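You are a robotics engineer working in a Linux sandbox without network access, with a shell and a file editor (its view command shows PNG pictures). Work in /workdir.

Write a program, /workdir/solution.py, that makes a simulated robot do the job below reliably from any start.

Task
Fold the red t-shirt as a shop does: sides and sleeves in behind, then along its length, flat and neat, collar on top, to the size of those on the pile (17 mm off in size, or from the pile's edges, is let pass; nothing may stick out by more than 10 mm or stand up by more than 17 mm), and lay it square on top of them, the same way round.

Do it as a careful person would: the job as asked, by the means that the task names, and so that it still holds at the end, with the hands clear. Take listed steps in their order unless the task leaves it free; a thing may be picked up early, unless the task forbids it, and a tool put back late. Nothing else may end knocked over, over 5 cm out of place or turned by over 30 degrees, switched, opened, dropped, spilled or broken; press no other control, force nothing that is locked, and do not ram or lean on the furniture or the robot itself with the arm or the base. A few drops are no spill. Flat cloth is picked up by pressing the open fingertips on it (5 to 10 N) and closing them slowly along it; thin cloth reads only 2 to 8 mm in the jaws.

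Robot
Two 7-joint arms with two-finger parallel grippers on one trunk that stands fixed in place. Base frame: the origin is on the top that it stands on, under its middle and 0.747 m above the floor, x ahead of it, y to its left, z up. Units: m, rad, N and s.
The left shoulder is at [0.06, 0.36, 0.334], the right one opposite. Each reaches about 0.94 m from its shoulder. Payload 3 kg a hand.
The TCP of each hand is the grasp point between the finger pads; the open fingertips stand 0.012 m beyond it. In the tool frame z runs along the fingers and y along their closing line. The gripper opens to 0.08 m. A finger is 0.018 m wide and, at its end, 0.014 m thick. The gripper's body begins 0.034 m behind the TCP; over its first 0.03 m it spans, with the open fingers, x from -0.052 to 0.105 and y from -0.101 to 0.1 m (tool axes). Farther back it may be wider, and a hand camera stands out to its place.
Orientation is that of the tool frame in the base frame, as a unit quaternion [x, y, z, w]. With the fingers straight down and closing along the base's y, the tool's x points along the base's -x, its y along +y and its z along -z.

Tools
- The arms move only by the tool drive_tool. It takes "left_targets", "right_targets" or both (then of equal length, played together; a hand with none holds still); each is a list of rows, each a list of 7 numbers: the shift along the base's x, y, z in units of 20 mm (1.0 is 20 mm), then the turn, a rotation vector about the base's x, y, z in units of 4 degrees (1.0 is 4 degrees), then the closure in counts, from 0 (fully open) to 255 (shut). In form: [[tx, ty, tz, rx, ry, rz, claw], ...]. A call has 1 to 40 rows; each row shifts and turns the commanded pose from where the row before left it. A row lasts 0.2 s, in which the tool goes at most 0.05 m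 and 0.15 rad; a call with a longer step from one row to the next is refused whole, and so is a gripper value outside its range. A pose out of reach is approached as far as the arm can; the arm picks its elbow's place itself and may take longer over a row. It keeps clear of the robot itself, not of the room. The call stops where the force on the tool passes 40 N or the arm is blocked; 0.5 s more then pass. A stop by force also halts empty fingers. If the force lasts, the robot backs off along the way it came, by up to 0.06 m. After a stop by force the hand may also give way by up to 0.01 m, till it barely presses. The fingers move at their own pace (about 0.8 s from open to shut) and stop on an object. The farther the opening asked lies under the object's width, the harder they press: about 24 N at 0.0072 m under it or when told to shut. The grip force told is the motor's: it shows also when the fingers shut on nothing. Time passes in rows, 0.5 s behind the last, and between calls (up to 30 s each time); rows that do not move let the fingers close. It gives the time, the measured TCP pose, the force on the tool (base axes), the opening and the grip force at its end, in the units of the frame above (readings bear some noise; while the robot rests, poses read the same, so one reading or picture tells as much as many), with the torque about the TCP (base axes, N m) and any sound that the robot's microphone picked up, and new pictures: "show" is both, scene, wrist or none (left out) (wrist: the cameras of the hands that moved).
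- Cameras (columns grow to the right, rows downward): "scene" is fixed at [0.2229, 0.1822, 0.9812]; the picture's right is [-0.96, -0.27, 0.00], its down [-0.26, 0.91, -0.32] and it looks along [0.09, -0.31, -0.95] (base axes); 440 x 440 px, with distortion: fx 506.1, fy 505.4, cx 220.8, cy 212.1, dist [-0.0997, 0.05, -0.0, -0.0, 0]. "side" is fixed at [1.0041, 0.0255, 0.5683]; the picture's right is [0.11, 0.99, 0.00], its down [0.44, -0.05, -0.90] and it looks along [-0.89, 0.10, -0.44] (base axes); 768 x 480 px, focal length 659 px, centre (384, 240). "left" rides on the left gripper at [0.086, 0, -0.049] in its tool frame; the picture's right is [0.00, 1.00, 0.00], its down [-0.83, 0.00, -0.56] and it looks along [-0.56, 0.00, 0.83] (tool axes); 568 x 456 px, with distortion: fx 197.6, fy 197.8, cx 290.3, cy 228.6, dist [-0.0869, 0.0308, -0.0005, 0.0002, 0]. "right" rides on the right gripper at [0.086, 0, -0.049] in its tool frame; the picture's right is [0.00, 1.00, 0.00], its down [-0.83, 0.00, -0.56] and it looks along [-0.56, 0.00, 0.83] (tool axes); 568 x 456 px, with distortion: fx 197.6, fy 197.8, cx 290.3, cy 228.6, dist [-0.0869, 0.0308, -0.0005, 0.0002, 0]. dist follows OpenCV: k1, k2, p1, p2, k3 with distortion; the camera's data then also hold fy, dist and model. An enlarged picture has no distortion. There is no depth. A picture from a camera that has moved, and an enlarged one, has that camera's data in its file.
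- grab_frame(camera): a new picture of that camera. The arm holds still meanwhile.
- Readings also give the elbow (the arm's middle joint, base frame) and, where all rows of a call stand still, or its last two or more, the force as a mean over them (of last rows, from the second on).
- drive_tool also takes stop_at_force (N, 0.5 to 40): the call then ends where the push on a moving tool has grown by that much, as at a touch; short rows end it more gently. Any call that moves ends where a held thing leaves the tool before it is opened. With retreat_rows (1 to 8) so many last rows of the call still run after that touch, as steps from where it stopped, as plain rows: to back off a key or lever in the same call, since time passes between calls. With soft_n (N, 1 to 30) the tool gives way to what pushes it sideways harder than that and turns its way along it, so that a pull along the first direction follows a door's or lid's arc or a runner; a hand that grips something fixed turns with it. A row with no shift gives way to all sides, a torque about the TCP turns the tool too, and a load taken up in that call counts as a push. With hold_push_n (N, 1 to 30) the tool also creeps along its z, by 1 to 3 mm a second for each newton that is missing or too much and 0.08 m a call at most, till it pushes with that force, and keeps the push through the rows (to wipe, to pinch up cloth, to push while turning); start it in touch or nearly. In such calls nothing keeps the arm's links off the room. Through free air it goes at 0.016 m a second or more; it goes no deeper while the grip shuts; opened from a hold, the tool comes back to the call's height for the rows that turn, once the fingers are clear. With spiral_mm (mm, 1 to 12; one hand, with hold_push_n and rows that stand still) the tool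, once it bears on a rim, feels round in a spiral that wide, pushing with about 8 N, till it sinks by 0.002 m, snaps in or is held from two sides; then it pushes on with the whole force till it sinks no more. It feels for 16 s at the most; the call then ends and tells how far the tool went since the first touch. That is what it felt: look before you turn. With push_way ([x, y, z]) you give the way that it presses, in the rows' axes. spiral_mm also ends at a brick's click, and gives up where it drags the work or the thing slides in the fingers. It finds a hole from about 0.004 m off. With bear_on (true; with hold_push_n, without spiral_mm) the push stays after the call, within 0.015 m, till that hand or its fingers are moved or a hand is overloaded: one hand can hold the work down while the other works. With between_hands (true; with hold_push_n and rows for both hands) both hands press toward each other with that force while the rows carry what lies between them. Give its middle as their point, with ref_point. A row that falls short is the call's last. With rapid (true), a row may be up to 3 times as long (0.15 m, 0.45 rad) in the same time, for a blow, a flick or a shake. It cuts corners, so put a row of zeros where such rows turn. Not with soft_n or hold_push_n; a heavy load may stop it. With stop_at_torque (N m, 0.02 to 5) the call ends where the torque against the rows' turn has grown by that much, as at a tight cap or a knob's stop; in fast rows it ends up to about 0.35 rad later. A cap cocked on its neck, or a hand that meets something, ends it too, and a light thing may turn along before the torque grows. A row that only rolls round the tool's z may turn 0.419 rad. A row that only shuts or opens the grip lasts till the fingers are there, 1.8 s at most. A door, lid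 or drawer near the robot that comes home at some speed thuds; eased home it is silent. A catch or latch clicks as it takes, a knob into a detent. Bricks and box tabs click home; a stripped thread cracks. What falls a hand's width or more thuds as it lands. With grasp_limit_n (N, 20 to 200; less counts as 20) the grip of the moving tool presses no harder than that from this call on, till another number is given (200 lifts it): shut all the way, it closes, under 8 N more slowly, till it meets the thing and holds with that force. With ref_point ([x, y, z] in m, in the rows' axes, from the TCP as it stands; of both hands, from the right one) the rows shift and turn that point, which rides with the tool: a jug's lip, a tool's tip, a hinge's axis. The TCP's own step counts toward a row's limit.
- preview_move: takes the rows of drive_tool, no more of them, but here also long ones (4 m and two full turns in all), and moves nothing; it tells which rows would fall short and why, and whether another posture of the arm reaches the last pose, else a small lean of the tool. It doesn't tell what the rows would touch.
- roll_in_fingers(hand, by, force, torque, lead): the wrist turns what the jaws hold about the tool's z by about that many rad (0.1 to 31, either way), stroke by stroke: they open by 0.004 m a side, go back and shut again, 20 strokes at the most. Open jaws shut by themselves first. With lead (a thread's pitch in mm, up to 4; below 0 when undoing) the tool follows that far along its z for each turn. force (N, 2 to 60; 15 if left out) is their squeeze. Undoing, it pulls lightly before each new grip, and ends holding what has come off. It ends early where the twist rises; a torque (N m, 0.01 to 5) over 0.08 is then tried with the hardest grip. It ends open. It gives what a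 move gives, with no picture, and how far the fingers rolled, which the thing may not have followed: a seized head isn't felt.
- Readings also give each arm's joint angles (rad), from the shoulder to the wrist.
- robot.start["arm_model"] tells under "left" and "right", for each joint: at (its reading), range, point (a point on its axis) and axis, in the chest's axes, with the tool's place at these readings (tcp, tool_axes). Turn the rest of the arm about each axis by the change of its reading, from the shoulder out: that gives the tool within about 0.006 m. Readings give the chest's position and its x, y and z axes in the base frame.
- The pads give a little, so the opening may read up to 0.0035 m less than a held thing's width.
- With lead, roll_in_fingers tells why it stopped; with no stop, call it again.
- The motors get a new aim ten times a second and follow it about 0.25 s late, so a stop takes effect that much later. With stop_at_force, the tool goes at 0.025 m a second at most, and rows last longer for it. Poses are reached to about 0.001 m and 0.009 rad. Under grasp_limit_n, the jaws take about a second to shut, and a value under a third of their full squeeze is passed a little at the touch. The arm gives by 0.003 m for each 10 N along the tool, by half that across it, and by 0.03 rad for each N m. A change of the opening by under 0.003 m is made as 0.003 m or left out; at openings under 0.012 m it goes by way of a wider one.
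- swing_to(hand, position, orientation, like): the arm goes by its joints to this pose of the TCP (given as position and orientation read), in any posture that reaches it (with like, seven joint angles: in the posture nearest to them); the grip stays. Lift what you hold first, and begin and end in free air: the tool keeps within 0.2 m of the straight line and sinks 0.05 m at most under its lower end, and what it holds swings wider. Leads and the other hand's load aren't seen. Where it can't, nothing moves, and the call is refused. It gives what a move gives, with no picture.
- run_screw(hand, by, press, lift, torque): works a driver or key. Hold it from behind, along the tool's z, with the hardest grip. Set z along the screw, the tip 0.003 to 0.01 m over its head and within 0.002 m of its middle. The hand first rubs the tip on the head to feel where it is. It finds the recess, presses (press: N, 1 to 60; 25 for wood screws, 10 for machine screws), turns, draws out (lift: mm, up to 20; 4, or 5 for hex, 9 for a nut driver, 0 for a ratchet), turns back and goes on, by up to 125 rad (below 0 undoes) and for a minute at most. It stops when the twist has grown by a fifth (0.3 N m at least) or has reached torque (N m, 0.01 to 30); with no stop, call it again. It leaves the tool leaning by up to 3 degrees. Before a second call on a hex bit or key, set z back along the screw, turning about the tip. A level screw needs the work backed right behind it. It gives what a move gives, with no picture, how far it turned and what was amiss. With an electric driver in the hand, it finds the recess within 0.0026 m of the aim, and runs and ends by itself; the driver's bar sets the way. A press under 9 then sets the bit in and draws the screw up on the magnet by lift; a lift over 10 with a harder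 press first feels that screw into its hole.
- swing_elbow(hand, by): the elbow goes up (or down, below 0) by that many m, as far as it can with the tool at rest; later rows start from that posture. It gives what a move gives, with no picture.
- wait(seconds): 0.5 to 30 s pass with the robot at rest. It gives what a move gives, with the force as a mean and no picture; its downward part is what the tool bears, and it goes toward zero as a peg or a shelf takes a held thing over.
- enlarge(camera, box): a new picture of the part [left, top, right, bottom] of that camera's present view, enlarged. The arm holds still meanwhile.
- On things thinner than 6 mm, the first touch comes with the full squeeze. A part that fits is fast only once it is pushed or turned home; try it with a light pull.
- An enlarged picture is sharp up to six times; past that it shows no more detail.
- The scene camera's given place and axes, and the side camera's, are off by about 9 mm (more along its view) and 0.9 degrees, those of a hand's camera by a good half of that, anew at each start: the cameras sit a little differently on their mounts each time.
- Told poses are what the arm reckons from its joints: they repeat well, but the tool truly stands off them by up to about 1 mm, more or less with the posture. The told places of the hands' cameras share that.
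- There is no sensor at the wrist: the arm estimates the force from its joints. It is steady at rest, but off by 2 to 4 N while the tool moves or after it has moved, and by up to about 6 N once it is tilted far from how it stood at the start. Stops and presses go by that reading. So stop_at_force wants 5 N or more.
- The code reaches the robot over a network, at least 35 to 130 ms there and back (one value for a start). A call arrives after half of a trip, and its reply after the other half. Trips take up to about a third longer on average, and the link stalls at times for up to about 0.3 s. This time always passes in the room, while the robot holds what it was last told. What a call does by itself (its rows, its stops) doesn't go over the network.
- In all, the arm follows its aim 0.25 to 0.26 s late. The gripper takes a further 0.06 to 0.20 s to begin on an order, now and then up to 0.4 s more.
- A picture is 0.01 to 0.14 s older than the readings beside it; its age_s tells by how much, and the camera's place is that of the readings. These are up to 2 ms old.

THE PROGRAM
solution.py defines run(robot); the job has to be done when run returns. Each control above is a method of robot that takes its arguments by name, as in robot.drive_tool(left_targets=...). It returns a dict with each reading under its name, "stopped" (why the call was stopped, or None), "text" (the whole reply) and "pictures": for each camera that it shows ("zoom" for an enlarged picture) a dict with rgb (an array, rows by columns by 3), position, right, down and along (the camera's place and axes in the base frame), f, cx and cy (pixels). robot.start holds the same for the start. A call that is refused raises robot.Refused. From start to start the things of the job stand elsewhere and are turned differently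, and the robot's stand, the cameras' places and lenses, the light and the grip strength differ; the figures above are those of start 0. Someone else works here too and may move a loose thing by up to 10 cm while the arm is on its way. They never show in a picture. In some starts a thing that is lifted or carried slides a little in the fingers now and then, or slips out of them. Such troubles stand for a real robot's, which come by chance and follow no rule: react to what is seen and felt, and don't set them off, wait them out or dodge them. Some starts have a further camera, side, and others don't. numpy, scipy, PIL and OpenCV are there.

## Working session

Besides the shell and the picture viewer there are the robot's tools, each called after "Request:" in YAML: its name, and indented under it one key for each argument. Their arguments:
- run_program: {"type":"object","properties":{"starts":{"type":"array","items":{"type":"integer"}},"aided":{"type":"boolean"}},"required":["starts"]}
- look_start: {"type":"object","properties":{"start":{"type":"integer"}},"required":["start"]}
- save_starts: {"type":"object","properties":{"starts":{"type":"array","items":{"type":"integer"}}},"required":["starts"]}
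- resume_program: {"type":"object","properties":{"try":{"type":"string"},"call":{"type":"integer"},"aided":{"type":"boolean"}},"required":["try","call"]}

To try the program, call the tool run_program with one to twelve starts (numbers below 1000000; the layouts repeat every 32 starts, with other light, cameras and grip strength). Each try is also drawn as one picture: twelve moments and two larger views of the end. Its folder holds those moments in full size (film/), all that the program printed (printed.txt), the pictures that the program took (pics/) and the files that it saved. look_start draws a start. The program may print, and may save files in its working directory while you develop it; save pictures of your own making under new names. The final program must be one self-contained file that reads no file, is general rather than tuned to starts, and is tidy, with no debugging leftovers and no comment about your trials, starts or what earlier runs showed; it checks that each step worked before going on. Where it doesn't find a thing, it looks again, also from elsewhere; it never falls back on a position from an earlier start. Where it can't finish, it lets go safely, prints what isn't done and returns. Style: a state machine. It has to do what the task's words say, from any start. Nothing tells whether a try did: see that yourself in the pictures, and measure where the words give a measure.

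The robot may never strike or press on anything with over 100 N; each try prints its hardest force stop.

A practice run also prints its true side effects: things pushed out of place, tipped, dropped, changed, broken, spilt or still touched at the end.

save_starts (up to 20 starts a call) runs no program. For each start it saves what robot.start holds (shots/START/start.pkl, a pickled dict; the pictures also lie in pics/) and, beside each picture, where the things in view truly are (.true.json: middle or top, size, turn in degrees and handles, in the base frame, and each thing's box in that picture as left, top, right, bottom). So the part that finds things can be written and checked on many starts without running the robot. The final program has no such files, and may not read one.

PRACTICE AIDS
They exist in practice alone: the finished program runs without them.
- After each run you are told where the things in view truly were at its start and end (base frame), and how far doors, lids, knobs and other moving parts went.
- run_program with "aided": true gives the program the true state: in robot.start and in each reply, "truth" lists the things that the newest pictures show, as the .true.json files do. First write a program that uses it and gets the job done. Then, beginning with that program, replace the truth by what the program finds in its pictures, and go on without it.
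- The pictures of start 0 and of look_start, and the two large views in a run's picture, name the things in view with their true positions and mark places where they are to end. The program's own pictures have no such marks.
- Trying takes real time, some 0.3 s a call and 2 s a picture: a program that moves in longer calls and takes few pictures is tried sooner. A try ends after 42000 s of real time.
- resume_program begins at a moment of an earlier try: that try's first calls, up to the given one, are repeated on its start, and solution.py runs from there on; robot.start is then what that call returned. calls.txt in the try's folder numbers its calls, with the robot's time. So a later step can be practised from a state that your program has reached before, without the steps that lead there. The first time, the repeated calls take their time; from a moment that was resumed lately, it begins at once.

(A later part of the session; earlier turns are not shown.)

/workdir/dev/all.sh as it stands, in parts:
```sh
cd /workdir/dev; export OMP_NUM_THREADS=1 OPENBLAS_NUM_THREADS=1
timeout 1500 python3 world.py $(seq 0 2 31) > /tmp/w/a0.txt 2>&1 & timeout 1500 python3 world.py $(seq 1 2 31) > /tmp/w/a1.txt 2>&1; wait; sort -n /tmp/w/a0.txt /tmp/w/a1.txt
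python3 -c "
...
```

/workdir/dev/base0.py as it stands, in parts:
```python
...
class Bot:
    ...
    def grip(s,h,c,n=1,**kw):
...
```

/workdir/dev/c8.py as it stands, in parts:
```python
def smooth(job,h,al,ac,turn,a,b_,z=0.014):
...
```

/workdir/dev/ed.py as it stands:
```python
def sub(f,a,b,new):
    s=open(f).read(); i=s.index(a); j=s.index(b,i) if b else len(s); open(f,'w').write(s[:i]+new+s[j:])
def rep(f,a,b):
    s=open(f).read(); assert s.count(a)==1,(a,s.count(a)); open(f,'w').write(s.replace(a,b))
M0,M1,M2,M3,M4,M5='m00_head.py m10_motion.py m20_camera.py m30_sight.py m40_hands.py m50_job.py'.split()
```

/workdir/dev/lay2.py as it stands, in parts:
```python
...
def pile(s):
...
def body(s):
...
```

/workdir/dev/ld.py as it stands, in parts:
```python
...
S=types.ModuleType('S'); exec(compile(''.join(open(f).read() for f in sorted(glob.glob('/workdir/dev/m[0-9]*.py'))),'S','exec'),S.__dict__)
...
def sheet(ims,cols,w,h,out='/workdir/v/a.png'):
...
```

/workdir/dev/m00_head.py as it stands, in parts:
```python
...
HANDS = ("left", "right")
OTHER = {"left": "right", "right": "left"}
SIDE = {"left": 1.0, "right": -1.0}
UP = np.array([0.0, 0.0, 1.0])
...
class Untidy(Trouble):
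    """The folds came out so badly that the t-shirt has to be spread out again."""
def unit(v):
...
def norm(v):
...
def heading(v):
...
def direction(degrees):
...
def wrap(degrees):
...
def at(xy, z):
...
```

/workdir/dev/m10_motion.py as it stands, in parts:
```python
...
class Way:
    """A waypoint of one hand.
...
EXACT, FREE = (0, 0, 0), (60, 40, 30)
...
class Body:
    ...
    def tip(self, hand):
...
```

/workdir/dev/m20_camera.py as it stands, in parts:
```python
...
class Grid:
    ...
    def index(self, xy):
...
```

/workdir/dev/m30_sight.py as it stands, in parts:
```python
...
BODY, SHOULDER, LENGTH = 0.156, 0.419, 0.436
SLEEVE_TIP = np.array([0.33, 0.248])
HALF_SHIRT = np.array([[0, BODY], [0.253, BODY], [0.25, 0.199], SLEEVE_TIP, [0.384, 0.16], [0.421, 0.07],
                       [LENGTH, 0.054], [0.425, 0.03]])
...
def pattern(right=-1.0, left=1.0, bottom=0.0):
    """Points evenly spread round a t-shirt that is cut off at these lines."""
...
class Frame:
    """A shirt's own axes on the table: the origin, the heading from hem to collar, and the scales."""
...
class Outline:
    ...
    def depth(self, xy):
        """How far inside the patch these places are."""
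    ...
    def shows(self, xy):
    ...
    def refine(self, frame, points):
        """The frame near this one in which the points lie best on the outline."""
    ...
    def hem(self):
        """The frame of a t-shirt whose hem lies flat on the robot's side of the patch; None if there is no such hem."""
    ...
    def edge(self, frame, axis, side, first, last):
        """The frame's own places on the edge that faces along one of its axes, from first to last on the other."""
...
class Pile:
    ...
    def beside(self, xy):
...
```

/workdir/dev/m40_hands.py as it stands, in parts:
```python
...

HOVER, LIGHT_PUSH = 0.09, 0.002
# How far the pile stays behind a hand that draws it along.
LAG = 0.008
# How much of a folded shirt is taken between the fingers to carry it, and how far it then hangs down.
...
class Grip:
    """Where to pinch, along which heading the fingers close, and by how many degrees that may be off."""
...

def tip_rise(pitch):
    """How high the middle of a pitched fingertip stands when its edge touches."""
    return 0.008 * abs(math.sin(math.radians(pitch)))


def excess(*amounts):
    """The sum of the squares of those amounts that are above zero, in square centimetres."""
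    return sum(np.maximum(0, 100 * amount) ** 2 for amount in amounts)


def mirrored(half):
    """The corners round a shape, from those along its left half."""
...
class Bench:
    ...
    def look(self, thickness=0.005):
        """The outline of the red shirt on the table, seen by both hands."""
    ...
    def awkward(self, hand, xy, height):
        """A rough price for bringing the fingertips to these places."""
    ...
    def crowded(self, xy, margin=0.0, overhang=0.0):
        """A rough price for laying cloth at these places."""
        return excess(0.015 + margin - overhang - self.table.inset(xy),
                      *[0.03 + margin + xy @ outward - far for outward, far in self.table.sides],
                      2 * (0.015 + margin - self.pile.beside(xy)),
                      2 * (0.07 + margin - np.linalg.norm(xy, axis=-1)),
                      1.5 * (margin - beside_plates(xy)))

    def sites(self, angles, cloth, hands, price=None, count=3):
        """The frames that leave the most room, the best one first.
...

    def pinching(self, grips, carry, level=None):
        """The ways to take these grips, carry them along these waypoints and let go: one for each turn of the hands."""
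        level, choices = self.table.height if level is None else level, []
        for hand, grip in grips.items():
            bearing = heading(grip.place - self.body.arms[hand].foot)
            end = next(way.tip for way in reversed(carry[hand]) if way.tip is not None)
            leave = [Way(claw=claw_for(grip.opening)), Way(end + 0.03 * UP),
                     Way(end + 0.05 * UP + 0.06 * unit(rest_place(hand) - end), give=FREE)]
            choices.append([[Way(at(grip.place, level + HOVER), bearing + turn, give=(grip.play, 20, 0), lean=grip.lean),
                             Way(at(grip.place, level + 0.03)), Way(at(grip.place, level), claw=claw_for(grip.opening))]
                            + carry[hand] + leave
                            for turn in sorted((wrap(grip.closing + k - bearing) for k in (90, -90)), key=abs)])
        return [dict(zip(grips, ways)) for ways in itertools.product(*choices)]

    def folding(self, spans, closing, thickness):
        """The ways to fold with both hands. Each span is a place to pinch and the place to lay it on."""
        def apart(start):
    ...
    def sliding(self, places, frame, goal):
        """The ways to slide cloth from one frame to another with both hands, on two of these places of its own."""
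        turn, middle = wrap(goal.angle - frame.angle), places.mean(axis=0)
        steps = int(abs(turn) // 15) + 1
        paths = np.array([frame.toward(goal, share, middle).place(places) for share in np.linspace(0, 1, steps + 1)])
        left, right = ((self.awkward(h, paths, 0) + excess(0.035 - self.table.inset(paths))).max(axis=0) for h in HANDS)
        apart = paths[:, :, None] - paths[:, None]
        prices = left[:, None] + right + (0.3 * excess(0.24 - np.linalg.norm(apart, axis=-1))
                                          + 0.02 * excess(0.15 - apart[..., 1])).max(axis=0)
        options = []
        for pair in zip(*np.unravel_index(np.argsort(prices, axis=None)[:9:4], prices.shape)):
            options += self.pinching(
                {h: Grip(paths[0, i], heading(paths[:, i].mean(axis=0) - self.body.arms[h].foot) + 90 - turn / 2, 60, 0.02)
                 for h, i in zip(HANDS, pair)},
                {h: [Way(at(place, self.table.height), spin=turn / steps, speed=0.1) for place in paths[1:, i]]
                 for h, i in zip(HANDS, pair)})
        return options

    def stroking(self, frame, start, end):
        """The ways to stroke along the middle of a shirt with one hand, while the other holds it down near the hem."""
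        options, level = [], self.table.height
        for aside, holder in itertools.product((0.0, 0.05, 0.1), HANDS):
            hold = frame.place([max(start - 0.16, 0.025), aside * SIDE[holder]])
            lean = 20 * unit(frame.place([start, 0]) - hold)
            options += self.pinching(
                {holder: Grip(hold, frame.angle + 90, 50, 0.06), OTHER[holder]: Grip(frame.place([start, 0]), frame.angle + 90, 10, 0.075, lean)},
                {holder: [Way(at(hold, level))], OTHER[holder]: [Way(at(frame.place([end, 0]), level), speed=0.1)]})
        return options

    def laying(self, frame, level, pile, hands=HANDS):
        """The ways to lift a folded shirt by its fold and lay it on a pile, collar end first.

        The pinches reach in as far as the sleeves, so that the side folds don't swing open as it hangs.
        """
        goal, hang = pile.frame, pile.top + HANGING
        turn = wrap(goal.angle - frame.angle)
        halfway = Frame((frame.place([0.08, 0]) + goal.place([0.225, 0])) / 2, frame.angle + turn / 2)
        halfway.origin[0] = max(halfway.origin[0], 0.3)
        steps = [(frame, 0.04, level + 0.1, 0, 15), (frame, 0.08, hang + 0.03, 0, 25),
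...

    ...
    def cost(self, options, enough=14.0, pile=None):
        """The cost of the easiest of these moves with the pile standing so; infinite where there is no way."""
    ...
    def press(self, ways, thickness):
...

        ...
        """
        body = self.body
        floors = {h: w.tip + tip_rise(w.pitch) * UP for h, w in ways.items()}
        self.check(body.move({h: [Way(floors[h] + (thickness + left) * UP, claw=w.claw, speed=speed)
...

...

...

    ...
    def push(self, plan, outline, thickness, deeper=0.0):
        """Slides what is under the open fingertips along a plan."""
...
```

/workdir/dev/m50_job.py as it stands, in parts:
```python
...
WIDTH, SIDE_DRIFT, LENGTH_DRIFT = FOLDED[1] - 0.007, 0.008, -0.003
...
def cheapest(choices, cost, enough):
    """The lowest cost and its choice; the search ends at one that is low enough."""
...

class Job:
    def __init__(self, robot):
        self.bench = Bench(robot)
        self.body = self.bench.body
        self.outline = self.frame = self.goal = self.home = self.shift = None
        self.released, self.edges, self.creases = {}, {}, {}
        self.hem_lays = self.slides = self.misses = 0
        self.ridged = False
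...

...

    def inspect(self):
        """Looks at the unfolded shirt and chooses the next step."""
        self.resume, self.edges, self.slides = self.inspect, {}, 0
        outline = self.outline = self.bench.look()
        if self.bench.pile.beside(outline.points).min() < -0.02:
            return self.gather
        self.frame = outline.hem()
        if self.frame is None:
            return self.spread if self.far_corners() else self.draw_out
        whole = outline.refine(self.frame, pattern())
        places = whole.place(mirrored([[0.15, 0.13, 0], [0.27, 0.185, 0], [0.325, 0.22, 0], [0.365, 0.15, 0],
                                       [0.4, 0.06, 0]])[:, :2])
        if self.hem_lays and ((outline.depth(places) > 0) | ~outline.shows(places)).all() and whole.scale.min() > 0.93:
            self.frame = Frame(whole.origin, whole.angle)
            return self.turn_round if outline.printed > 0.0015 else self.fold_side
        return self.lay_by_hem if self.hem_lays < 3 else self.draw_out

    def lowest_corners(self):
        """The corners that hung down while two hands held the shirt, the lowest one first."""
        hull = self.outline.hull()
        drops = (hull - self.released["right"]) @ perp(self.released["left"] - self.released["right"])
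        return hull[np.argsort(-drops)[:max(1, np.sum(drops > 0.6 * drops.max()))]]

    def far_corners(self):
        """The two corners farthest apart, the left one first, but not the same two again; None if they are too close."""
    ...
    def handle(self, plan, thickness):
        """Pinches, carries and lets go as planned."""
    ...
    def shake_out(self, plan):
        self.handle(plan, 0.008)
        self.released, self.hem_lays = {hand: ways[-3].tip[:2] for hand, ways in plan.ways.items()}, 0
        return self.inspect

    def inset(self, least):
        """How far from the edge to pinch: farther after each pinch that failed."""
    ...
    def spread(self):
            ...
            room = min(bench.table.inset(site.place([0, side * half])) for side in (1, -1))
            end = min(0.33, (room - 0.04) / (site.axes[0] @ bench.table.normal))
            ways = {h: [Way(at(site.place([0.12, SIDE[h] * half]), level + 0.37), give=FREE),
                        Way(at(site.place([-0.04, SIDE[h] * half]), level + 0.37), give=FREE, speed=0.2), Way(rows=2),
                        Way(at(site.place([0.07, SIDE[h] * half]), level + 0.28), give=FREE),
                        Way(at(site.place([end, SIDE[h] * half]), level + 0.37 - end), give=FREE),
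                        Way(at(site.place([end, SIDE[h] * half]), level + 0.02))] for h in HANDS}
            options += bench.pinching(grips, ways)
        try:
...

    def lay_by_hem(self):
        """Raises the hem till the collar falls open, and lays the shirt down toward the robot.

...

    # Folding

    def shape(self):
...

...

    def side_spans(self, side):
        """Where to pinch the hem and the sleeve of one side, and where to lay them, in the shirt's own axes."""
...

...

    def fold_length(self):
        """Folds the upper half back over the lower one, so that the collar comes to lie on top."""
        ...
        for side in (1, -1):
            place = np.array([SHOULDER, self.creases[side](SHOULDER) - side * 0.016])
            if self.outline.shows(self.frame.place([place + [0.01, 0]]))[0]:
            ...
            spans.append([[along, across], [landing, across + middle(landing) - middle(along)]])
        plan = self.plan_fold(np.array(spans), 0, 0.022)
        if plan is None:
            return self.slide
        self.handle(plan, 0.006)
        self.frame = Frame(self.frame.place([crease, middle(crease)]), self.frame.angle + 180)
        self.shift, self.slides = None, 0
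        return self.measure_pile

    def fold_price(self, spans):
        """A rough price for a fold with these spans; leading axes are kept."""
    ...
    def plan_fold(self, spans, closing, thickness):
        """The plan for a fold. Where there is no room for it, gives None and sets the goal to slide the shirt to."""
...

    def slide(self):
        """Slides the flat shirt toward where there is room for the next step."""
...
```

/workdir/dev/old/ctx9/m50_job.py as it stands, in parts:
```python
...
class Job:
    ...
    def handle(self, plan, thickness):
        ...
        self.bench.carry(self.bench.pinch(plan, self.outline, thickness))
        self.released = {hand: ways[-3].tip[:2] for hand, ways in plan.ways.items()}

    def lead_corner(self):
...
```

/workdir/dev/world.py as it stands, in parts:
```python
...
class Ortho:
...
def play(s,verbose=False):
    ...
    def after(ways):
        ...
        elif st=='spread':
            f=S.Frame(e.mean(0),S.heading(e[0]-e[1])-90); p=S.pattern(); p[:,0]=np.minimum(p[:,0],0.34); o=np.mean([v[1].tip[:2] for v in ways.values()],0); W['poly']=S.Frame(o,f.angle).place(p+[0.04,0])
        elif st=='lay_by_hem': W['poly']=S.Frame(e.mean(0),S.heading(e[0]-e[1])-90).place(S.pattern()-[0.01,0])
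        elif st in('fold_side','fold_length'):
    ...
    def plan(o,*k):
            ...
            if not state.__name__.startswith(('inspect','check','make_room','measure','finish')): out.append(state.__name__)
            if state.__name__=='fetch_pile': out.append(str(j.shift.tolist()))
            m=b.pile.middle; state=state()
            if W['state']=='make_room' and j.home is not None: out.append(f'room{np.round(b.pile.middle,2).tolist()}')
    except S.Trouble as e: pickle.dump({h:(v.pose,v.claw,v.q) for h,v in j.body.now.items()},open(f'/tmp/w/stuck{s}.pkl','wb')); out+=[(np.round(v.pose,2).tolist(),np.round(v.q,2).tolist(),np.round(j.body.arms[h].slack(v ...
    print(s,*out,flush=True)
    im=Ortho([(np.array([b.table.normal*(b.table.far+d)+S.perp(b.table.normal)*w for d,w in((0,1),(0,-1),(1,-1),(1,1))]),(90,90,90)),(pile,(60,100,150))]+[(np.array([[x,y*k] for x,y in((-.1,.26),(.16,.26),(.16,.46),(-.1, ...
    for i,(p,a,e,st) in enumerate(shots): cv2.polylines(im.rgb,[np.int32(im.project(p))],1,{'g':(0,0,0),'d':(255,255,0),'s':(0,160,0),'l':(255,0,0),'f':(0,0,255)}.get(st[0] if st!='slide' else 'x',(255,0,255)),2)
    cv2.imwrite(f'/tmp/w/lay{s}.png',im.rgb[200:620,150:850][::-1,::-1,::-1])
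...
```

View /workdir/v/a.png

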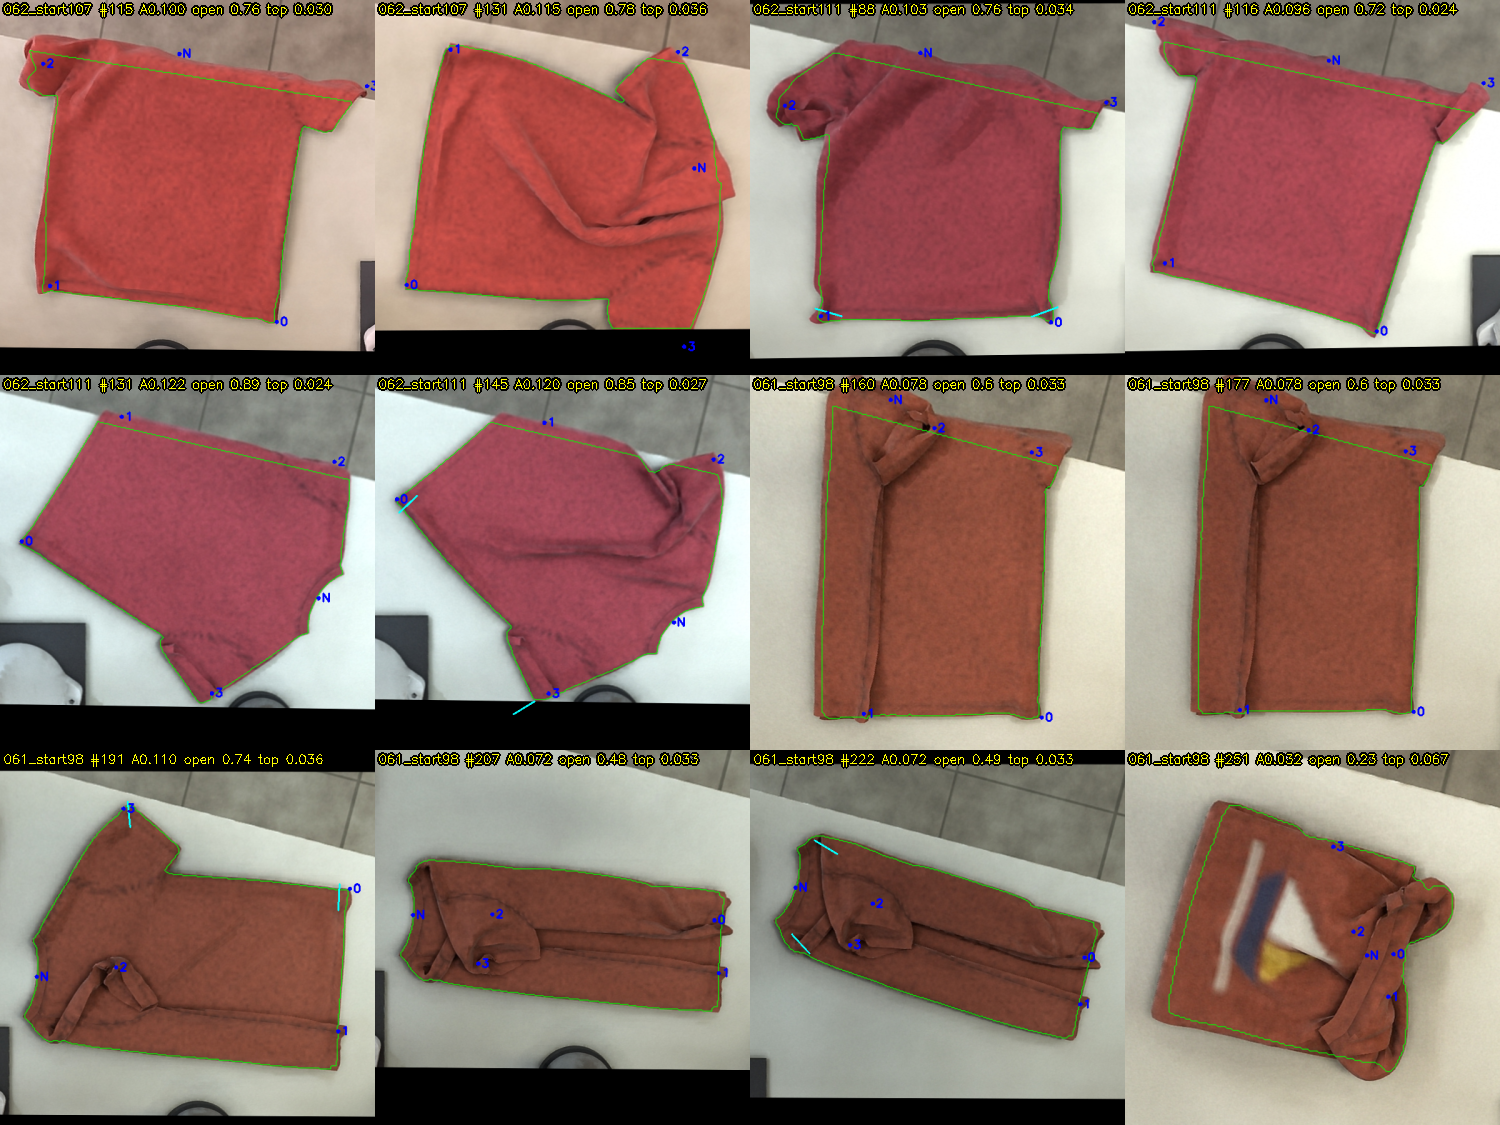

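```bash
cd /workdir/dev; cat > e_.py <<'E'
from ed import *
rep(M5,"self.hem_lays = self.slides = self.misses = 0","self.strokes = self.slides = self.misses = 0")
sub(M5,"    def inspect(self):","    def lowest_corners",'''    def inspect(self):
        """Looks at the unfolded shirt and chooses the next step."""
        self.resume, self.edges = self.inspect, {}
        outline = self.outline = self.bench.look()
        if self.bench.pile.beside(outline.points).min() < -0.02:
            return self.gather
        self.frame = outline.hem()
        if self.frame is not None:
            self.released = {hand: self.frame.place(SLEEVE_TIP * [1, SIDE[hand]]) for hand in HANDS}
            whole = outline.refine(self.frame, pattern())
            places = whole.place(mirrored([[0.15, 0.13, 0], [0.295, 0.185, 0], [0.325, 0.22, 0], [0.365, 0.15, 0],
                                           [0.4, 0.06, 0]])[:, :2])
            if self.strokes and outline.printed > 0.0015:
                return self.turn_round
            if self.strokes and ((outline.depth(places) > 0) | ~outline.shows(places)).all() and whole.scale.min() > 0.93:
                self.frame = Frame(whole.origin, whole.angle)
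                return self.fold_side
            if self.strokes < 2:
                return self.smooth
        return self.spread if self.far_corners() else self.draw_out

''')
rep(M5,"self.released, self.hem_lays = {hand: ways[-3].tip[:2] for hand, ways in plan.ways.items()}, 0",
 "self.released = {hand: ways[-3].tip[:2] for hand, ways in plan.ways.items()}\n        self.strokes = self.slides = 0")
rep(M5,'''            end = min(0.33, (room - 0.04) / (site.axes[0] @ bench.table.normal))
            ways = {h: [Way(at(site.place([0.12, SIDE[h] * half]), level + 0.37), give=FREE),
                        Way(at(site.place([-0.04, SIDE[h] * half]), level + 0.37), give=FREE, speed=0.2), Way(rows=2),
                        Way(at(site.place([0.07, SIDE[h] * half]), level + 0.28), give=FREE),
                        Way(at(site.place([end, SIDE[h] * half]), level + 0.37 - end), give=FREE),
                        Way(at(site.place([end, SIDE[h] * half]), level + 0.02))] for h in HANDS}
''','''            end = min(0.28, (room - 0.04) / (site.axes[0] @ bench.table.normal))
            path = [(0.12, 0.365, 0.24), (-0.04, 0.365, 0.24), (-0.01, 0.29, 0.14), (end, 0.305 - end, 0.24)]
            ways = {h: [Way(at(site.place([along, SIDE[h] * half]), level + height), give=FREE, speed=speed)
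                        for along, height, speed in path] + [Way(at(site.place([end, SIDE[h] * half]), level + 0.02))]
                    for h in HANDS}
''')
sub(M5,"    def lay_by_hem(self):","    # Folding",'''    def smooth(self):
        """Slides the shirt to where it can be folded, and strokes open the collar end, which lies folded over."""
        bench, frame = self.bench, self.frame
        if not self.slides and not self.strokes:
            self.goal = self.fold_site(self.side_folds(pattern()))[1] or frame
            if np.linalg.norm(self.goal.place(HALF_SHIRT) - frame.place(HALF_SHIRT), axis=1).max() > 0.03:
                return self.slide
        own = frame.own(self.outline.points)
        fold = own[np.abs(own[:, 1]) < 0.06, 0].max()
        start = np.clip(2 * fold - LENGTH + 0.02 + 0.03 * self.strokes, 0.13, fold - 0.04)
        self.strokes += 1
        bench.push(self.body.plan(bench.stroking(frame, start, LENGTH + 0.015), 25), self.outline, 0.006)
        return self.inspect

''')
sub(M5,"    def side_spans(self","    def fold_length",'''    def side_folds(self, own):
        """The side folds to choose from, for a shirt with these places of its own. The nearer the hem, the better."""
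        folds = []
        for side, along in itertools.product([s for s in (1, -1) if s not in self.edges], (0.0, 0.05, 0.1)):
            half, sleeve, spans = own * [1, side], SLEEVE_TIP, []
            if self.outline.shows(self.frame.place([SLEEVE_TIP * [1, side]]))[0]:
                sleeve = half[np.argmax(half[:, 1] - 0.3 * np.abs(half[:, 0] - SLEEVE_TIP[0]))]
            for place in (half[np.argmax(half[:, 1] - np.abs(half[:, 0] - along))] + [self.inset(0.012), -self.inset(0.009)],
                          sleeve + [-0.003, -self.inset(0.012)]):
                crease = side * self.creases[-side](place[0]) + WIDTH if self.edges else WIDTH / 2
                spans.append([place, [place[0], 2 * (crease + SIDE_DRIFT) - place[1]]])
            folds.append(Fold(np.array(spans) * [1, side], 90, 0.014, 80 * along))
        return folds

    def fold_side(self):
        """Folds a side in over the back, sleeve and all."""
        self.resume = self.check_folds
        fold = self.make_fold(self.side_folds(self.frame.own(self.outline.points)))
        if fold is None:
            return self.slide
        side = int(np.sign(fold.spans[0, 0, 1]))
        self.edges[side] = fold.spans[..., 1].mean() - side * SIDE_DRIFT
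        return self.check_folds

''')
rep(M5,'''        plan = self.plan_fold(np.array(spans), 0, 0.022)
        if plan is None:
            return self.slide
        self.handle(plan, 0.006)
''','''        if self.make_fold([Fold(np.array(spans), 0, 0.022)]) is None:
            return self.slide
''')
rep(M5,"self.shift, self.slides = None, 0","self.shift = None")
rep(M5,"self.creases[side](SHOULDER) - side * 0.016]","self.creases[side](SHOULDER) - side * self.inset(0.017)]")
sub(M5,"    def fold_price","    def slide(self)",'''    def fold_price(self, fold, site, shifts=0.0):
        """A rough price for a fold with the shirt lying in this frame, or shifted from there."""
        bench, spans, prices = self.bench, site.place(fold.spans) + shifts, []
        for left, right in itertools.permutations(np.moveaxis(spans, -3, 0)):
            prices.append(bench.awkward("left", left, 0) + bench.awkward("right", right, 0)
                          + 0.05 * excess(right[..., 1] - left[..., 1] + 0.15 - 0.6 * np.linalg.norm(left - right, axis=-1)))
        grips = spans[..., 0, :]
        return (fold.price + np.min(np.sum(prices, axis=-1), axis=0)
                + 4 * excess(0.03 - bench.table.inset(grips), 0.09 - grips[..., 0]).sum(axis=-1))

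    def fold_options(self, folds, site):
        """The most promising of these folds with the shirt lying in this frame, and the ways to make it."""
        fold = min(folds, key=lambda f: self.fold_price(f, site))
        spans = site.place(fold.spans)
        on_table = self.bench.table.inset(spans[:, 0]).min() > 0.012
        return fold, self.bench.folding(spans, site.angle + fold.closing, fold.height) if on_table else []

    def fold_site(self, folds):
        """The cost of one of these folds where the shirt would lie best for it, and its frame there."""
        bench, frame, cloth = self.bench, self.frame, self.shape()[::10]
        middle = cloth.mean(axis=0)

        def price(origins, angle):
            turn = Frame((0, 0), angle)
            shifts = origins + turn.place(middle) - frame.place(middle)
            halfway = Frame(frame.place(middle), (angle + frame.angle) / 2).place(cloth - middle) + shifts[:, None] / 2
            return (np.min([self.fold_price(fold, turn, origins[:, None, None]) for fold in folds], axis=0)
                    + ((angle - frame.angle) / (40 if self.edges else 15)) ** 2
                    + 0.02 * excess(np.linalg.norm(shifts, axis=1)) + 0.3 * bench.crowded(halfway, -0.01, 0.15).sum(axis=1))

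        overhangs = [0.0 if np.sign(across) in self.edges else 0.5 * abs(across) for across in cloth[:, 1]]
        turns = np.arange(-108, 109, 6) if self.edges else np.arange(-60, 61, 5)
        return cheapest(bench.sites(frame.angle + turns, np.c_[cloth, overhangs], {}, price, 10),
                        lambda site: bench.cost(self.fold_options(folds, site)[1], 25), 30)

    def make_fold(self, folds):
        """Makes one of these folds and gives it. Where there is no room, gives None and sets the goal to slide the shirt to."""
        fold, options = self.fold_options(folds, self.frame)
        here = self.bench.cost(options, 25)
        if here > 50 and self.slides < 4:
            there, self.goal = self.fold_site(folds)
            if there < 0.6 * here:
                return None
        if here == math.inf:
            raise Untidy("there is no room to fold the t-shirt where it lies")
        self.handle(self.body.plan(options, 25), 0.002 if len(self.edges) < 2 else 0.006)
        self.slides = 0
        return fold

''')
rep(M5,'''class Job:
''','''class Fold:
    """A fold in the shirt's own axes.

    Each span is a place to pinch and the place to lay it on. The fingers close along one heading, and let go at this height.
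    """

    def __init__(self, spans, closing, height, price=0.0):
        self.spans, self.closing, self.height, self.price = spans, closing, height, price


class Job:
''')
rep(M4,'''                                          + 0.02 * excess(0.15 - apart[..., 1])).max(axis=0)
''','''                                          + 0.02 * excess(0.15 - apart[..., 1])).max(axis=0)
        # Cloth that trails behind a hand stays smooth; far ahead of both hands it wrinkles.
        drifts = Frame((0, 0), frame.angle + turn / 2).own(paths[-1, ::3] - paths[0, ::3])
        drifts /= np.maximum(np.linalg.norm(drifts, axis=1, keepdims=True), 0.05)
        offsets = places[::3] - places[:, None]
        ahead = (np.linalg.norm(offsets, axis=-1) * np.linalg.norm(drifts, axis=1) + (offsets * drifts).sum(axis=-1)) / 2
        prices += 3 * excess(np.minimum(ahead[:, None], ahead) - 0.05).mean(axis=-1)
''')
rep(M4,'''def tip_rise(pitch):
    """How high the middle of a pitched fingertip stands when its edge touches."""
    return 0.008 * abs(math.sin(math.radians(pitch)))
''','''def tip_rise(pitch):
    """How high the middle of a pitched fingertip stands when its edge touches."""
    return 0.008 * abs(math.sin(math.radians(pitch)))


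def touching(way):
    """Where the middle of the fingertips stands when they touch a waypoint's place with their lower edge."""
    return way.tip + at(-0.007 * np.clip(way.pitch / 25, -1, 1) * direction(way.yaw), tip_rise(way.pitch))
''')
rep(M4,"floors = {h: w.tip + tip_rise(w.pitch) * UP for h, w in ways.items()}","floors = {h: touching(w) for h, w in ways.items()}")
s=open('world.py').read()
s=s.replace("elif st=='lay_by_hem': W['poly']=S.Frame(e.mean(0),S.heading(e[0]-e[1])-90).place(S.pattern()-[0.01,0])","elif st=='smooth': W['poly']=j.frame.place(S.pattern())")
s=s.replace("p[:,0]=np.minimum(p[:,0],0.34); o=np.mean([v[1].tip[:2] for v in ways.values()],0); W['poly']=S.Frame(o,f.angle).place(p+[0.04,0])","o=np.mean([v[1].tip[:2] for v in ways.values()],0); p[:,0]=np.minimum(p[:,0],(0.34+S.norm(o-e.mean(0))-0.02)/2); W['poly']=S.Frame(o,f.angle).place(p+[0.02,0])")
s=s.replace("'l':(255,0,0),","'l':(255,0,0),").replace("st[0] if st!='slide' else 'x'","dict(slide='x',smooth='l').get(st,st[0])")
s=s.replace("            if state.__name__=='fetch_pile'","            if state.__name__=='slide': out.append(f'({S.wrap(j.goal.angle-j.frame.angle):.0f})')\n            if state.__name__==os.environ.get('U'): break\n            if state.__name__=='fetch_pile'")
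open('world.py','w').write(s)
E
python3 e_.py; cat all.sh; (U=measure_pile python3 world.py 0 2 9 10 11 5 > /tmp/w/a1.txt & U=measure_pile python3 world.py 14 15 17 13 7 29 > /tmp/w/a2.txt; wait); cut -c1-330 /tmp/w/a1.txt /tmp/w/a2.txt; cat > lays.py <<'E'
from ld import *
sheet([(cv2.imread(f'/tmp/w/lay{s}.png')[:,:,::-1],s) for s in sys.argv[1:]],3,500,300)
E
python3 lays.py 0 2 9 10 11 5 14 15 17 13 7 29
```

```text
cd /workdir/dev; export OMP_NUM_THREADS=1 OPENBLAS_NUM_THREADS=1
timeout 1500 python3 world.py $(seq 0 2 31) > /tmp/w/a0.txt 2>&1 & timeout 1500 python3 world.py $(seq 1 2 31) > /tmp/w/a1.txt 2>&1; wait; sort -n /tmp/w/a0.txt /tmp/w/a1.txt
python3 -c "
from ld import *
sheet([(cv2.imread(f'/tmp/w/lay{s}.png')[:,:,::-1],str(s)) for s in range(32)],5,320,192)"
0 draw_out 1 spread 5 smooth 3 slide (-15) 0 0 smooth 1 fold_side 3 3 fold_side 6 6 fold_length 85/3s 16 slide (-48) 1 1 fold_length 17 17
2 draw_out 6 spread 7 smooth 11 slide (10) 5 5 smooth x ([0.42, 0.2, 0.36, 0.0, 18.0, 0.0], [0.6, -0.31, -0.22, 2.25, 0.06, 1.48, 0.39], [2.26, 1.42, 2.65, 0.78, 2.81, 1.64, 1.69, 0.95]) ([0.42, -0.2, 0.36, 0.0, 18.0, 0.0], [0.61, -0.31, -0.23, 2.25, 0.05, 1.48, 0.39], [2.25, 1.42, 2.63, 0.78, 2.81, 1.64, 1.68, 0.95]) !!! not en
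9 draw_out 1 spread 4 smooth 15 slide (15) 6 6 smooth 38 fold_side 13 13 fold_side 14 14 fold_length x 29 slide (54) 1 1 fold_length 30 30
10 draw_out 1 spread 5 smooth 12 slide (10) 17 17 smooth x ([0.42, 0.2, 0.36, 0.0, 18.0, 0.0], [0.21, -0.3, 0.13, 2.25, 0.14, 1.49, 0.3], [2.65, 1.42, 2.73, 0.78, 2.72, 1.63, 1.78, 0.95]) ([0.42, -0.2, 0.36, 0.0, 18.0, 0.0], [-0.01, -0.32, 0.33, 2.25, 0.19, 1.5, 0.25], [2.86, 1.41, 2.53, 0.79, 2.67, 1.62, 1.83, 0.96]) !!! not en
11 draw_out 1 spread 68/12s smooth x 10 slide (5) 8 8 smooth x ([0.42, 0.2, 0.36, 0.0, 18.0, -0.0], [0.35, -0.3, 0.01, 2.25, 0.11, 1.49, 0.33], [2.51, 1.43, 2.85, 0.78, 2.75, 1.64, 1.75, 0.95]) ([0.42, -0.2, 0.36, 0.0, 18.0, -0.0], [0.35, -0.3, 0.01, 2.25, 0.11, 1.49, 0.33], [2.51, 1.43, 2.85, 0.78, 2.75, 1.64, 1.75, 0.95]) !!! 
5 2 room[0.38, -0.43] draw_out gather 0 draw_out 1 spread 9 smooth 1 slide (5) 0 0 smooth x ([0.42, 0.2, 0.43, 0.0, 15.37, 0.0], [0.32, -0.35, 0.04, 2.12, 0.11, 1.62, 0.35], [2.55, 1.38, 2.82, 0.92, 2.76, 1.5, 1.73, 1.04]) ([0.42, -0.2, 0.43, 0.0, 15.37, 0.0], [0.26, -0.35, 0.09, 2.12, 0.12, 1.62, 0.33], [2.6, 1.38, 2.77, 0.92, 
14 draw_out 2 spread 14/8s smooth 16 slide (-25) 12 12 smooth x ([0.42, 0.2, 0.36, 0.0, 18.0, 0.0], [0.46, -0.3, -0.09, 2.25, 0.09, 1.48, 0.36], [2.41, 1.43, 2.77, 0.78, 2.77, 1.64, 1.72, 0.95]) ([0.42, -0.2, 0.36, 0.0, 18.0, 0.0], [0.43, -0.3, -0.06, 2.25, 0.09, 1.48, 0.35], [2.43, 1.43, 2.8, 0.78, 2.77, 1.64, 1.73, 0.95]) !!! 
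15 draw_out 2 spread 27/9s smooth 23 slide (-15) 25 25 smooth x ([0.42, 0.2, 0.36, 0.0, 18.0, -0.0], [0.35, -0.3, 0.01, 2.25, 0.11, 1.49, 0.33], [2.51, 1.43, 2.85, 0.78, 2.75, 1.64, 1.75, 0.95]) ([0.42, -0.2, 0.36, 0.0, 18.0, -0.0], [0.35, -0.3, 0.01, 2.25, 0.11, 1.49, 0.33], [2.51, 1.43, 2.85, 0.78, 2.75, 1.64, 1.74, 0.95]) !!!
17 draw_out 4 spread 65/7s smooth 12 slide (40) 3 3 smooth x ([0.42, 0.2, 0.36, 0.0, 18.0, -0.0], [0.35, -0.3, 0.01, 2.25, 0.11, 1.49, 0.33], [2.51, 1.43, 2.85, 0.78, 2.75, 1.64, 1.75, 0.95]) ([0.42, -0.2, 0.36, 0.0, 18.0, -0.0], [0.35, -0.3, 0.01, 2.25, 0.11, 1.49, 0.33], [2.51, 1.43, 2.85, 0.79, 2.75, 1.64, 1.75, 0.95]) !!! no
13 draw_out 1 spread 4 smooth 6 slide (-15) 4 4 smooth 23 fold_side 8 8 fold_side 7 7 fold_length x 36 21 slide (-60) 1 1 fold_length 20 20
7 draw_out gather 0 draw_out 1 spread 4 smooth 2 x ([0.42, 0.2, 0.44, 0.0, 15.0, 0.0], [-0.25, -0.41, 0.5, 2.09, 0.25, 1.67, 0.19], [2.62, 1.32, 2.36, 0.95, 2.62, 1.45, 1.89, 1.07]) ([0.42, -0.2, 0.44, 0.0, 15.0, 0.0], [0.35, -0.35, 0.01, 2.1, 0.1, 1.64, 0.36], [2.51, 1.38, 2.85, 0.94, 2.77, 1.48, 1.72, 1.05]) !!! not enough roo
29 1 room[0.37, -0.44] draw_out 1 spread 5 smooth 1 x ([0.42, 0.2, 0.44, 0.0, 15.0, 0.0], [0.48, -0.35, -0.09, 2.1, 0.07, 1.64, 0.39], [2.39, 1.37, 2.77, 0.94, 2.8, 1.49, 1.69, 1.04]) ([0.42, -0.2, 0.44, 0.0, 15.0, 0.0], [0.2, -0.36, 0.14, 2.1, 0.13, 1.65, 0.32], [2.67, 1.37, 2.72, 0.94, 2.73, 1.48, 1.76, 1.05]) !!! not enough r
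```

View /workdir/v/a.png

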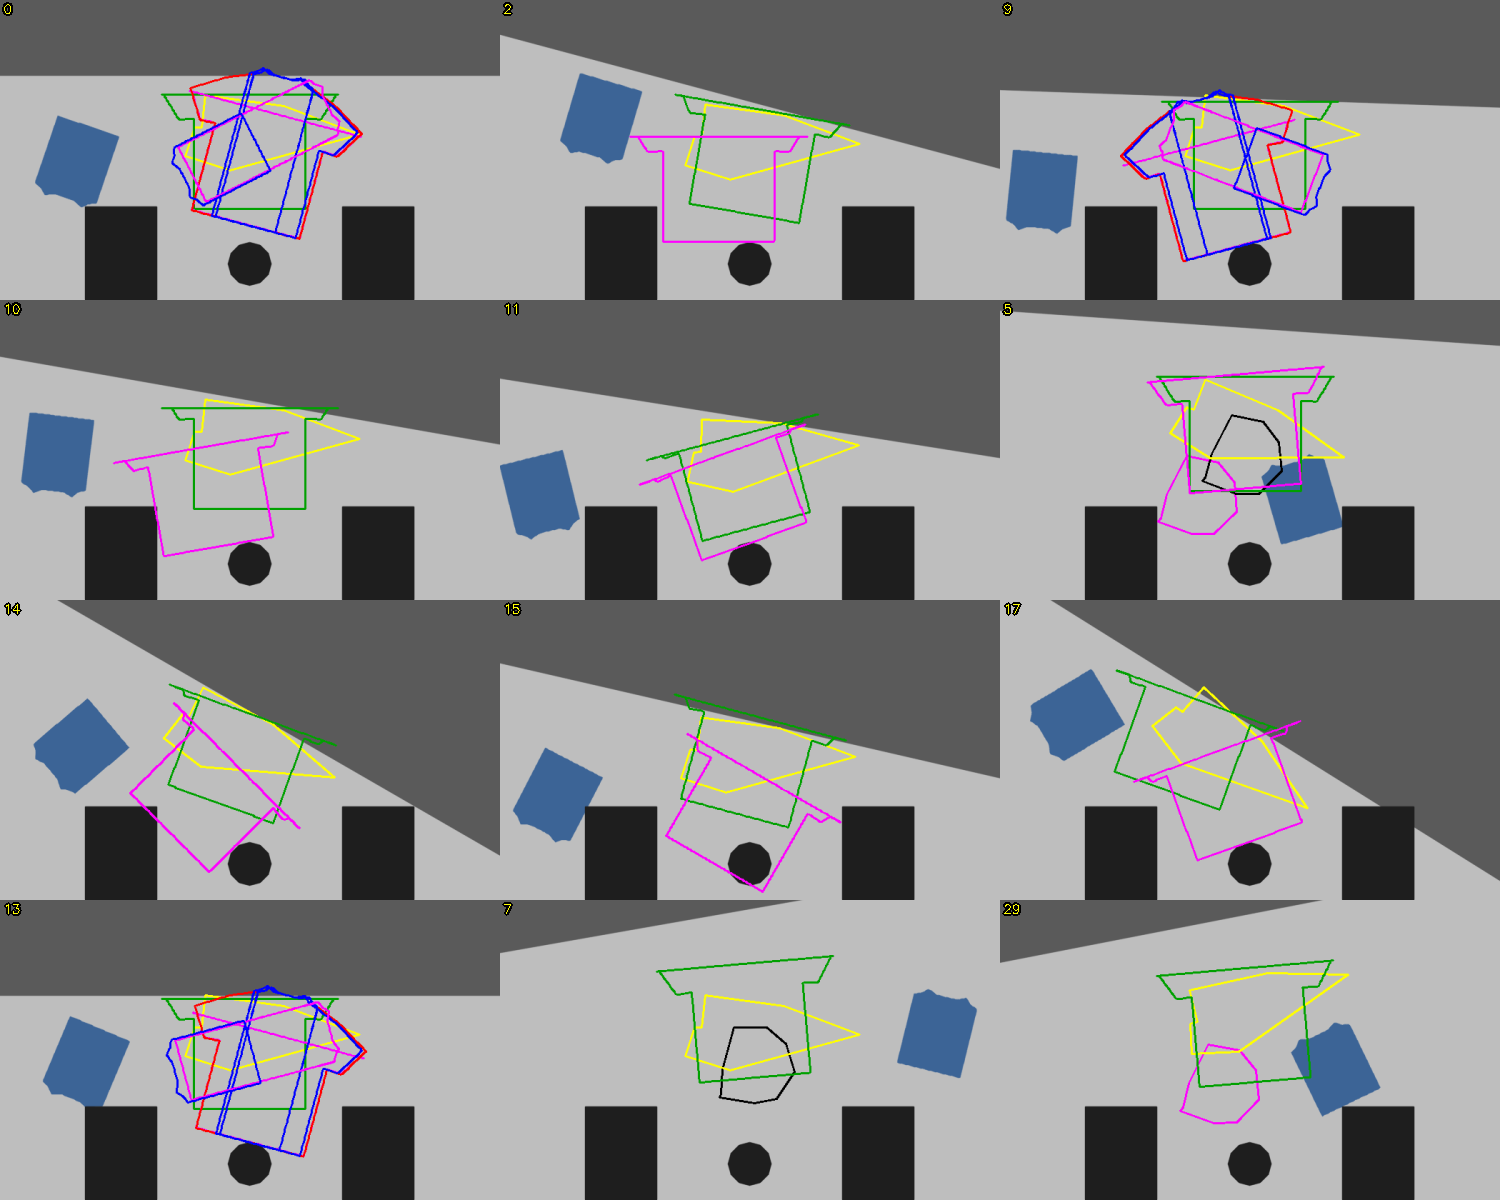

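```bash
cd /workdir/dev; cat > e_.py <<'E'
from ed import *
sub(M4,"    def stroking(self","    def laying(self",'''    def stroking(self, frame, start):
        """The ways to stroke up the middle of a shirt with one hand, while the other holds it down near the hem."""
        options, level = [], self.table.height
        first, last = frame.place([[start, 0], [STROKE_END, 0]])
        for aside, holder in itertools.product((0.0, 0.06, 0.11), HANDS):
            hold, hand = frame.place([max(start - 0.17, 0.03), aside * SIDE[holder]]), OTHER[holder]
            if self.awkward(holder, hold, 0) < 12:
                options += self.pinching(
                    {holder: self.easy_grip(holder, hold, 0.05), hand: self.easy_grip(hand, first, 0.015, 15 * unit(first - hold))},
                    {holder: [Way(at(hold, level))], hand: [Way(at(last, level), speed=0.1)]})
        return options

''')
rep(M4,'''    def pinching(self, grips''','''    def easy_grip(self, hand, place, opening, lean=(0.0, 0.0), turn=0.0):
        """A grip for which the hand may stand as it suits the arm."""
        return Grip(place, heading(place - self.body.arms[hand].foot) + 90 + turn, 60, opening, lean)

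    def pinching(self, grips''')
rep(M4,"for turn in sorted((wrap(grip.closing + k - bearing) for k in (90, -90)), key=abs)])","for turn in sorted((wrap(grip.closing + k - bearing) for k in (90, -90)), key=abs) if abs(turn) < 179])")
rep(M4,"HOVER, LIGHT_PUSH = 0.09, 0.002\n","HOVER, LIGHT_PUSH = 0.09, 0.002\nSTROKE_END = LENGTH + 0.01\n")
rep(M4,"2 * (0.07 + margin - np.linalg.norm(xy, axis=-1)),","5 * (0.075 + margin - np.linalg.norm(xy, axis=-1)),")
sub(M5,"        bench, frame = self.bench, self.frame\n        if not self.slides and","    # Folding",'''        bench, frame = self.bench, self.frame
        own = frame.own(self.outline.points)
        fold = own[np.abs(own[:, 1]) < 0.06, 0].max()
        start = np.clip(2 * fold - LENGTH + 0.035 + 0.03 * self.strokes, 0.13, fold - 0.04)
        if not self.slides and not self.strokes:
            self.goal = self.fold_site(self.side_folds(pattern()), {h: [[STROKE_END + 0.03, 0, 0]] for h in HANDS},
                                       lambda site: bench.cost(bench.stroking(site, start), 25))[1] or frame
            if np.linalg.norm(self.goal.place(HALF_SHIRT) - frame.place(HALF_SHIRT), axis=1).max() > 0.025:
                return self.slide
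        self.strokes += 1
        bench.push(self.body.plan(bench.stroking(frame, start), 25), self.outline, 0.006)
        return self.inspect

''')
rep(M5,'''        grips = spans[..., 0, :]
        return (fold.price + np.min(np.sum(prices, axis=-1), axis=0)
''','''        grips, ends = spans[..., 0, :], site.place([fold.crease]) + shifts
        return (fold.price + np.min(np.sum(prices, axis=-1), axis=0) + excess(-0.01 - bench.table.inset(ends)).sum(axis=(-1, -2))
''')
rep(M5,'''        self.spans, self.closing, self.height, self.price = spans, closing, height, price
''','''        self.spans, self.closing, self.height, self.price = spans, closing, height, price
        self.crease = spans.mean(axis=1)
        if closing:
            self.crease[:, 0] = 0.0, SHOULDER
''')
rep(M5,'''    def fold_site(self, folds):
        """The cost of one of these folds where the shirt would lie best for it, and its frame there."""''','''    def fold_site(self, folds, hands=None, first=lambda site: 0.0):
        """The cost of one of these folds where the shirt would lie best for it, and its frame there.

        hands and first give the places and the cost of a move that comes before the fold.
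        """''')
sub(M5,"        overhangs = [0.0 if np.sign","    def make_fold",'''        turns = np.arange(-108, 109, 6) if self.edges else np.arange(-60, 61, 5)
        return cheapest(bench.sites(frame.angle + turns, np.c_[cloth, 0.3 * loose], hands or {}, price, 10),
                        lambda site: max(bench.cost(self.fold_options(folds, site)[1], 25), first(site)), 35)

''')
rep(M5,'''        middle = cloth.mean(axis=0)

        def price(origins, angle):
            turn = Frame((0, 0), angle)
''','''        middle, loose = cloth.mean(axis=0), np.isin(np.sign(cloth[:, 1]), list(self.edges), invert=True)

        def price(origins, angle):
            turn = Frame((0, 0), angle)
            hanging = np.maximum(0, -bench.table.inset(origins[:, None] + turn.place(cloth))).mean(axis=1)
''')
rep(M5,"+ ((angle - frame.angle) / (40 if self.edges else 15)) ** 2\n","+ ((angle - frame.angle) / (40 if self.edges else 20)) ** 2 + 500 * hanging + 30 * excess(hanging - 0.025)\n")
s=open('world.py').read()
i=s.index("pickle.dump({h:(v.pose"); j=s.index("out.append(f'!!!"); s=s[:i]+s[j:]
open('world.py','w').write(s)
E
python3 e_.py; cat > some.sh <<'E'
cd /workdir/dev; export OMP_NUM_THREADS=1 OPENBLAS_NUM_THREADS=1
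echo "$@" | tr ' ' '\n' | xargs -P2 -n1 python3 world.py | sort -n | sed 's/draw_out/draw/g;s/fold_//g' | cut -c1-260; python3 lays.py "$@"
E
time U=measure_pile sh some.sh 0 2 9 10 11 5 14 15 17 13 7 29
```

```text
0 draw 1 spread 5 smooth 2 2 slide (-10) 0 0 smooth 2 side 2 2 side 3 3 length x 21 slide (-54) 1 1 length 21 21
2 draw 6 spread 7 smooth 8 12 slide (-15) 2 2 smooth 12 side 9 9 side 20 20 length x 73 31 slide (90) 4 4 length 36 36
5 2 room[0.38, -0.43] draw gather 0 draw 1 spread 9 smooth 3 3 slide (30) 1 1 smooth 2 side 3 3 side 3 3 length x 21 slide (36) 1 1 length 19 19
7 draw gather 0 draw 1 spread 4 smooth 3 4 slide (-25) 0 0 smooth 4 side 3 3 side 2 2 length 53/4s 13 slide (-36) 1 1 length 13 13
9 draw 1 spread 4 smooth 3 37 3 37 2 26 slide (15) 1 1 smooth 23 side 3 3 side x 8 slide (84) 3 3 side 9 9 length x 27 slide (12) 0 0 length 28 28
10 draw 1 spread 5 smooth 7 75 2 x 5 85 11 23 slide (20) 1 1 smooth 22 side 10 10 side x 7 slide (78) 1 1 side 8 8 length x 26 slide (-30) 0 0 length 27 27
11 draw 1 spread 68/3s smooth 6 x 2 16 slide (10) 0 0 smooth 16 side 3 3 side x 25 slide (72) 2 2 side 27 27 length x 36 25 slide (-18) 1 1 length 25 25
13 draw 1 spread 4 smooth 2 13 slide (-10) 1 1 smooth 13 side 3 3 side 4 4 length x 30 slide (-60) 1 1 length 29 29
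14 draw 2 spread 14/3s smooth 37 39 14 68 2 x 68/3s 28 2 x 25 x 2 40 2 x 4 x 61 23 slide (-15) 1 1 smooth 39 side 36 36 side x 5 slide (-108) 32 32 side 5 5 length x 76 27/2s slide (18) 0 0 length 24 24
15 draw 2 spread 27/4s smooth 7 x 3 25 slide (35) 2 2 smooth 51 side 4 4 side x 17 slide (72) 8 8 side 17 17 length x 29 slide (-18) 1 1 length 28 28
17 draw 4 spread 65/3s smooth 177/3s x x 27 54 1 4 12 slide (45) 4 4 smooth 12 side 5 5 side x 22 slide (60) 1 1 side 22 22 length x 45 33 slide (-18) 1 1 length 35 35
29 1 room[0.37, -0.44] draw 1 spread 5 smooth 2 4 slide (-25) 0 0 smooth 5 side 2 2 side x 1 slide (12) 0 0 side 1 1 length 90 24 slide (-42) 1 1 length 24 24
real	1m54.343s
user	3m41.500s
sys	0m2.524s
```

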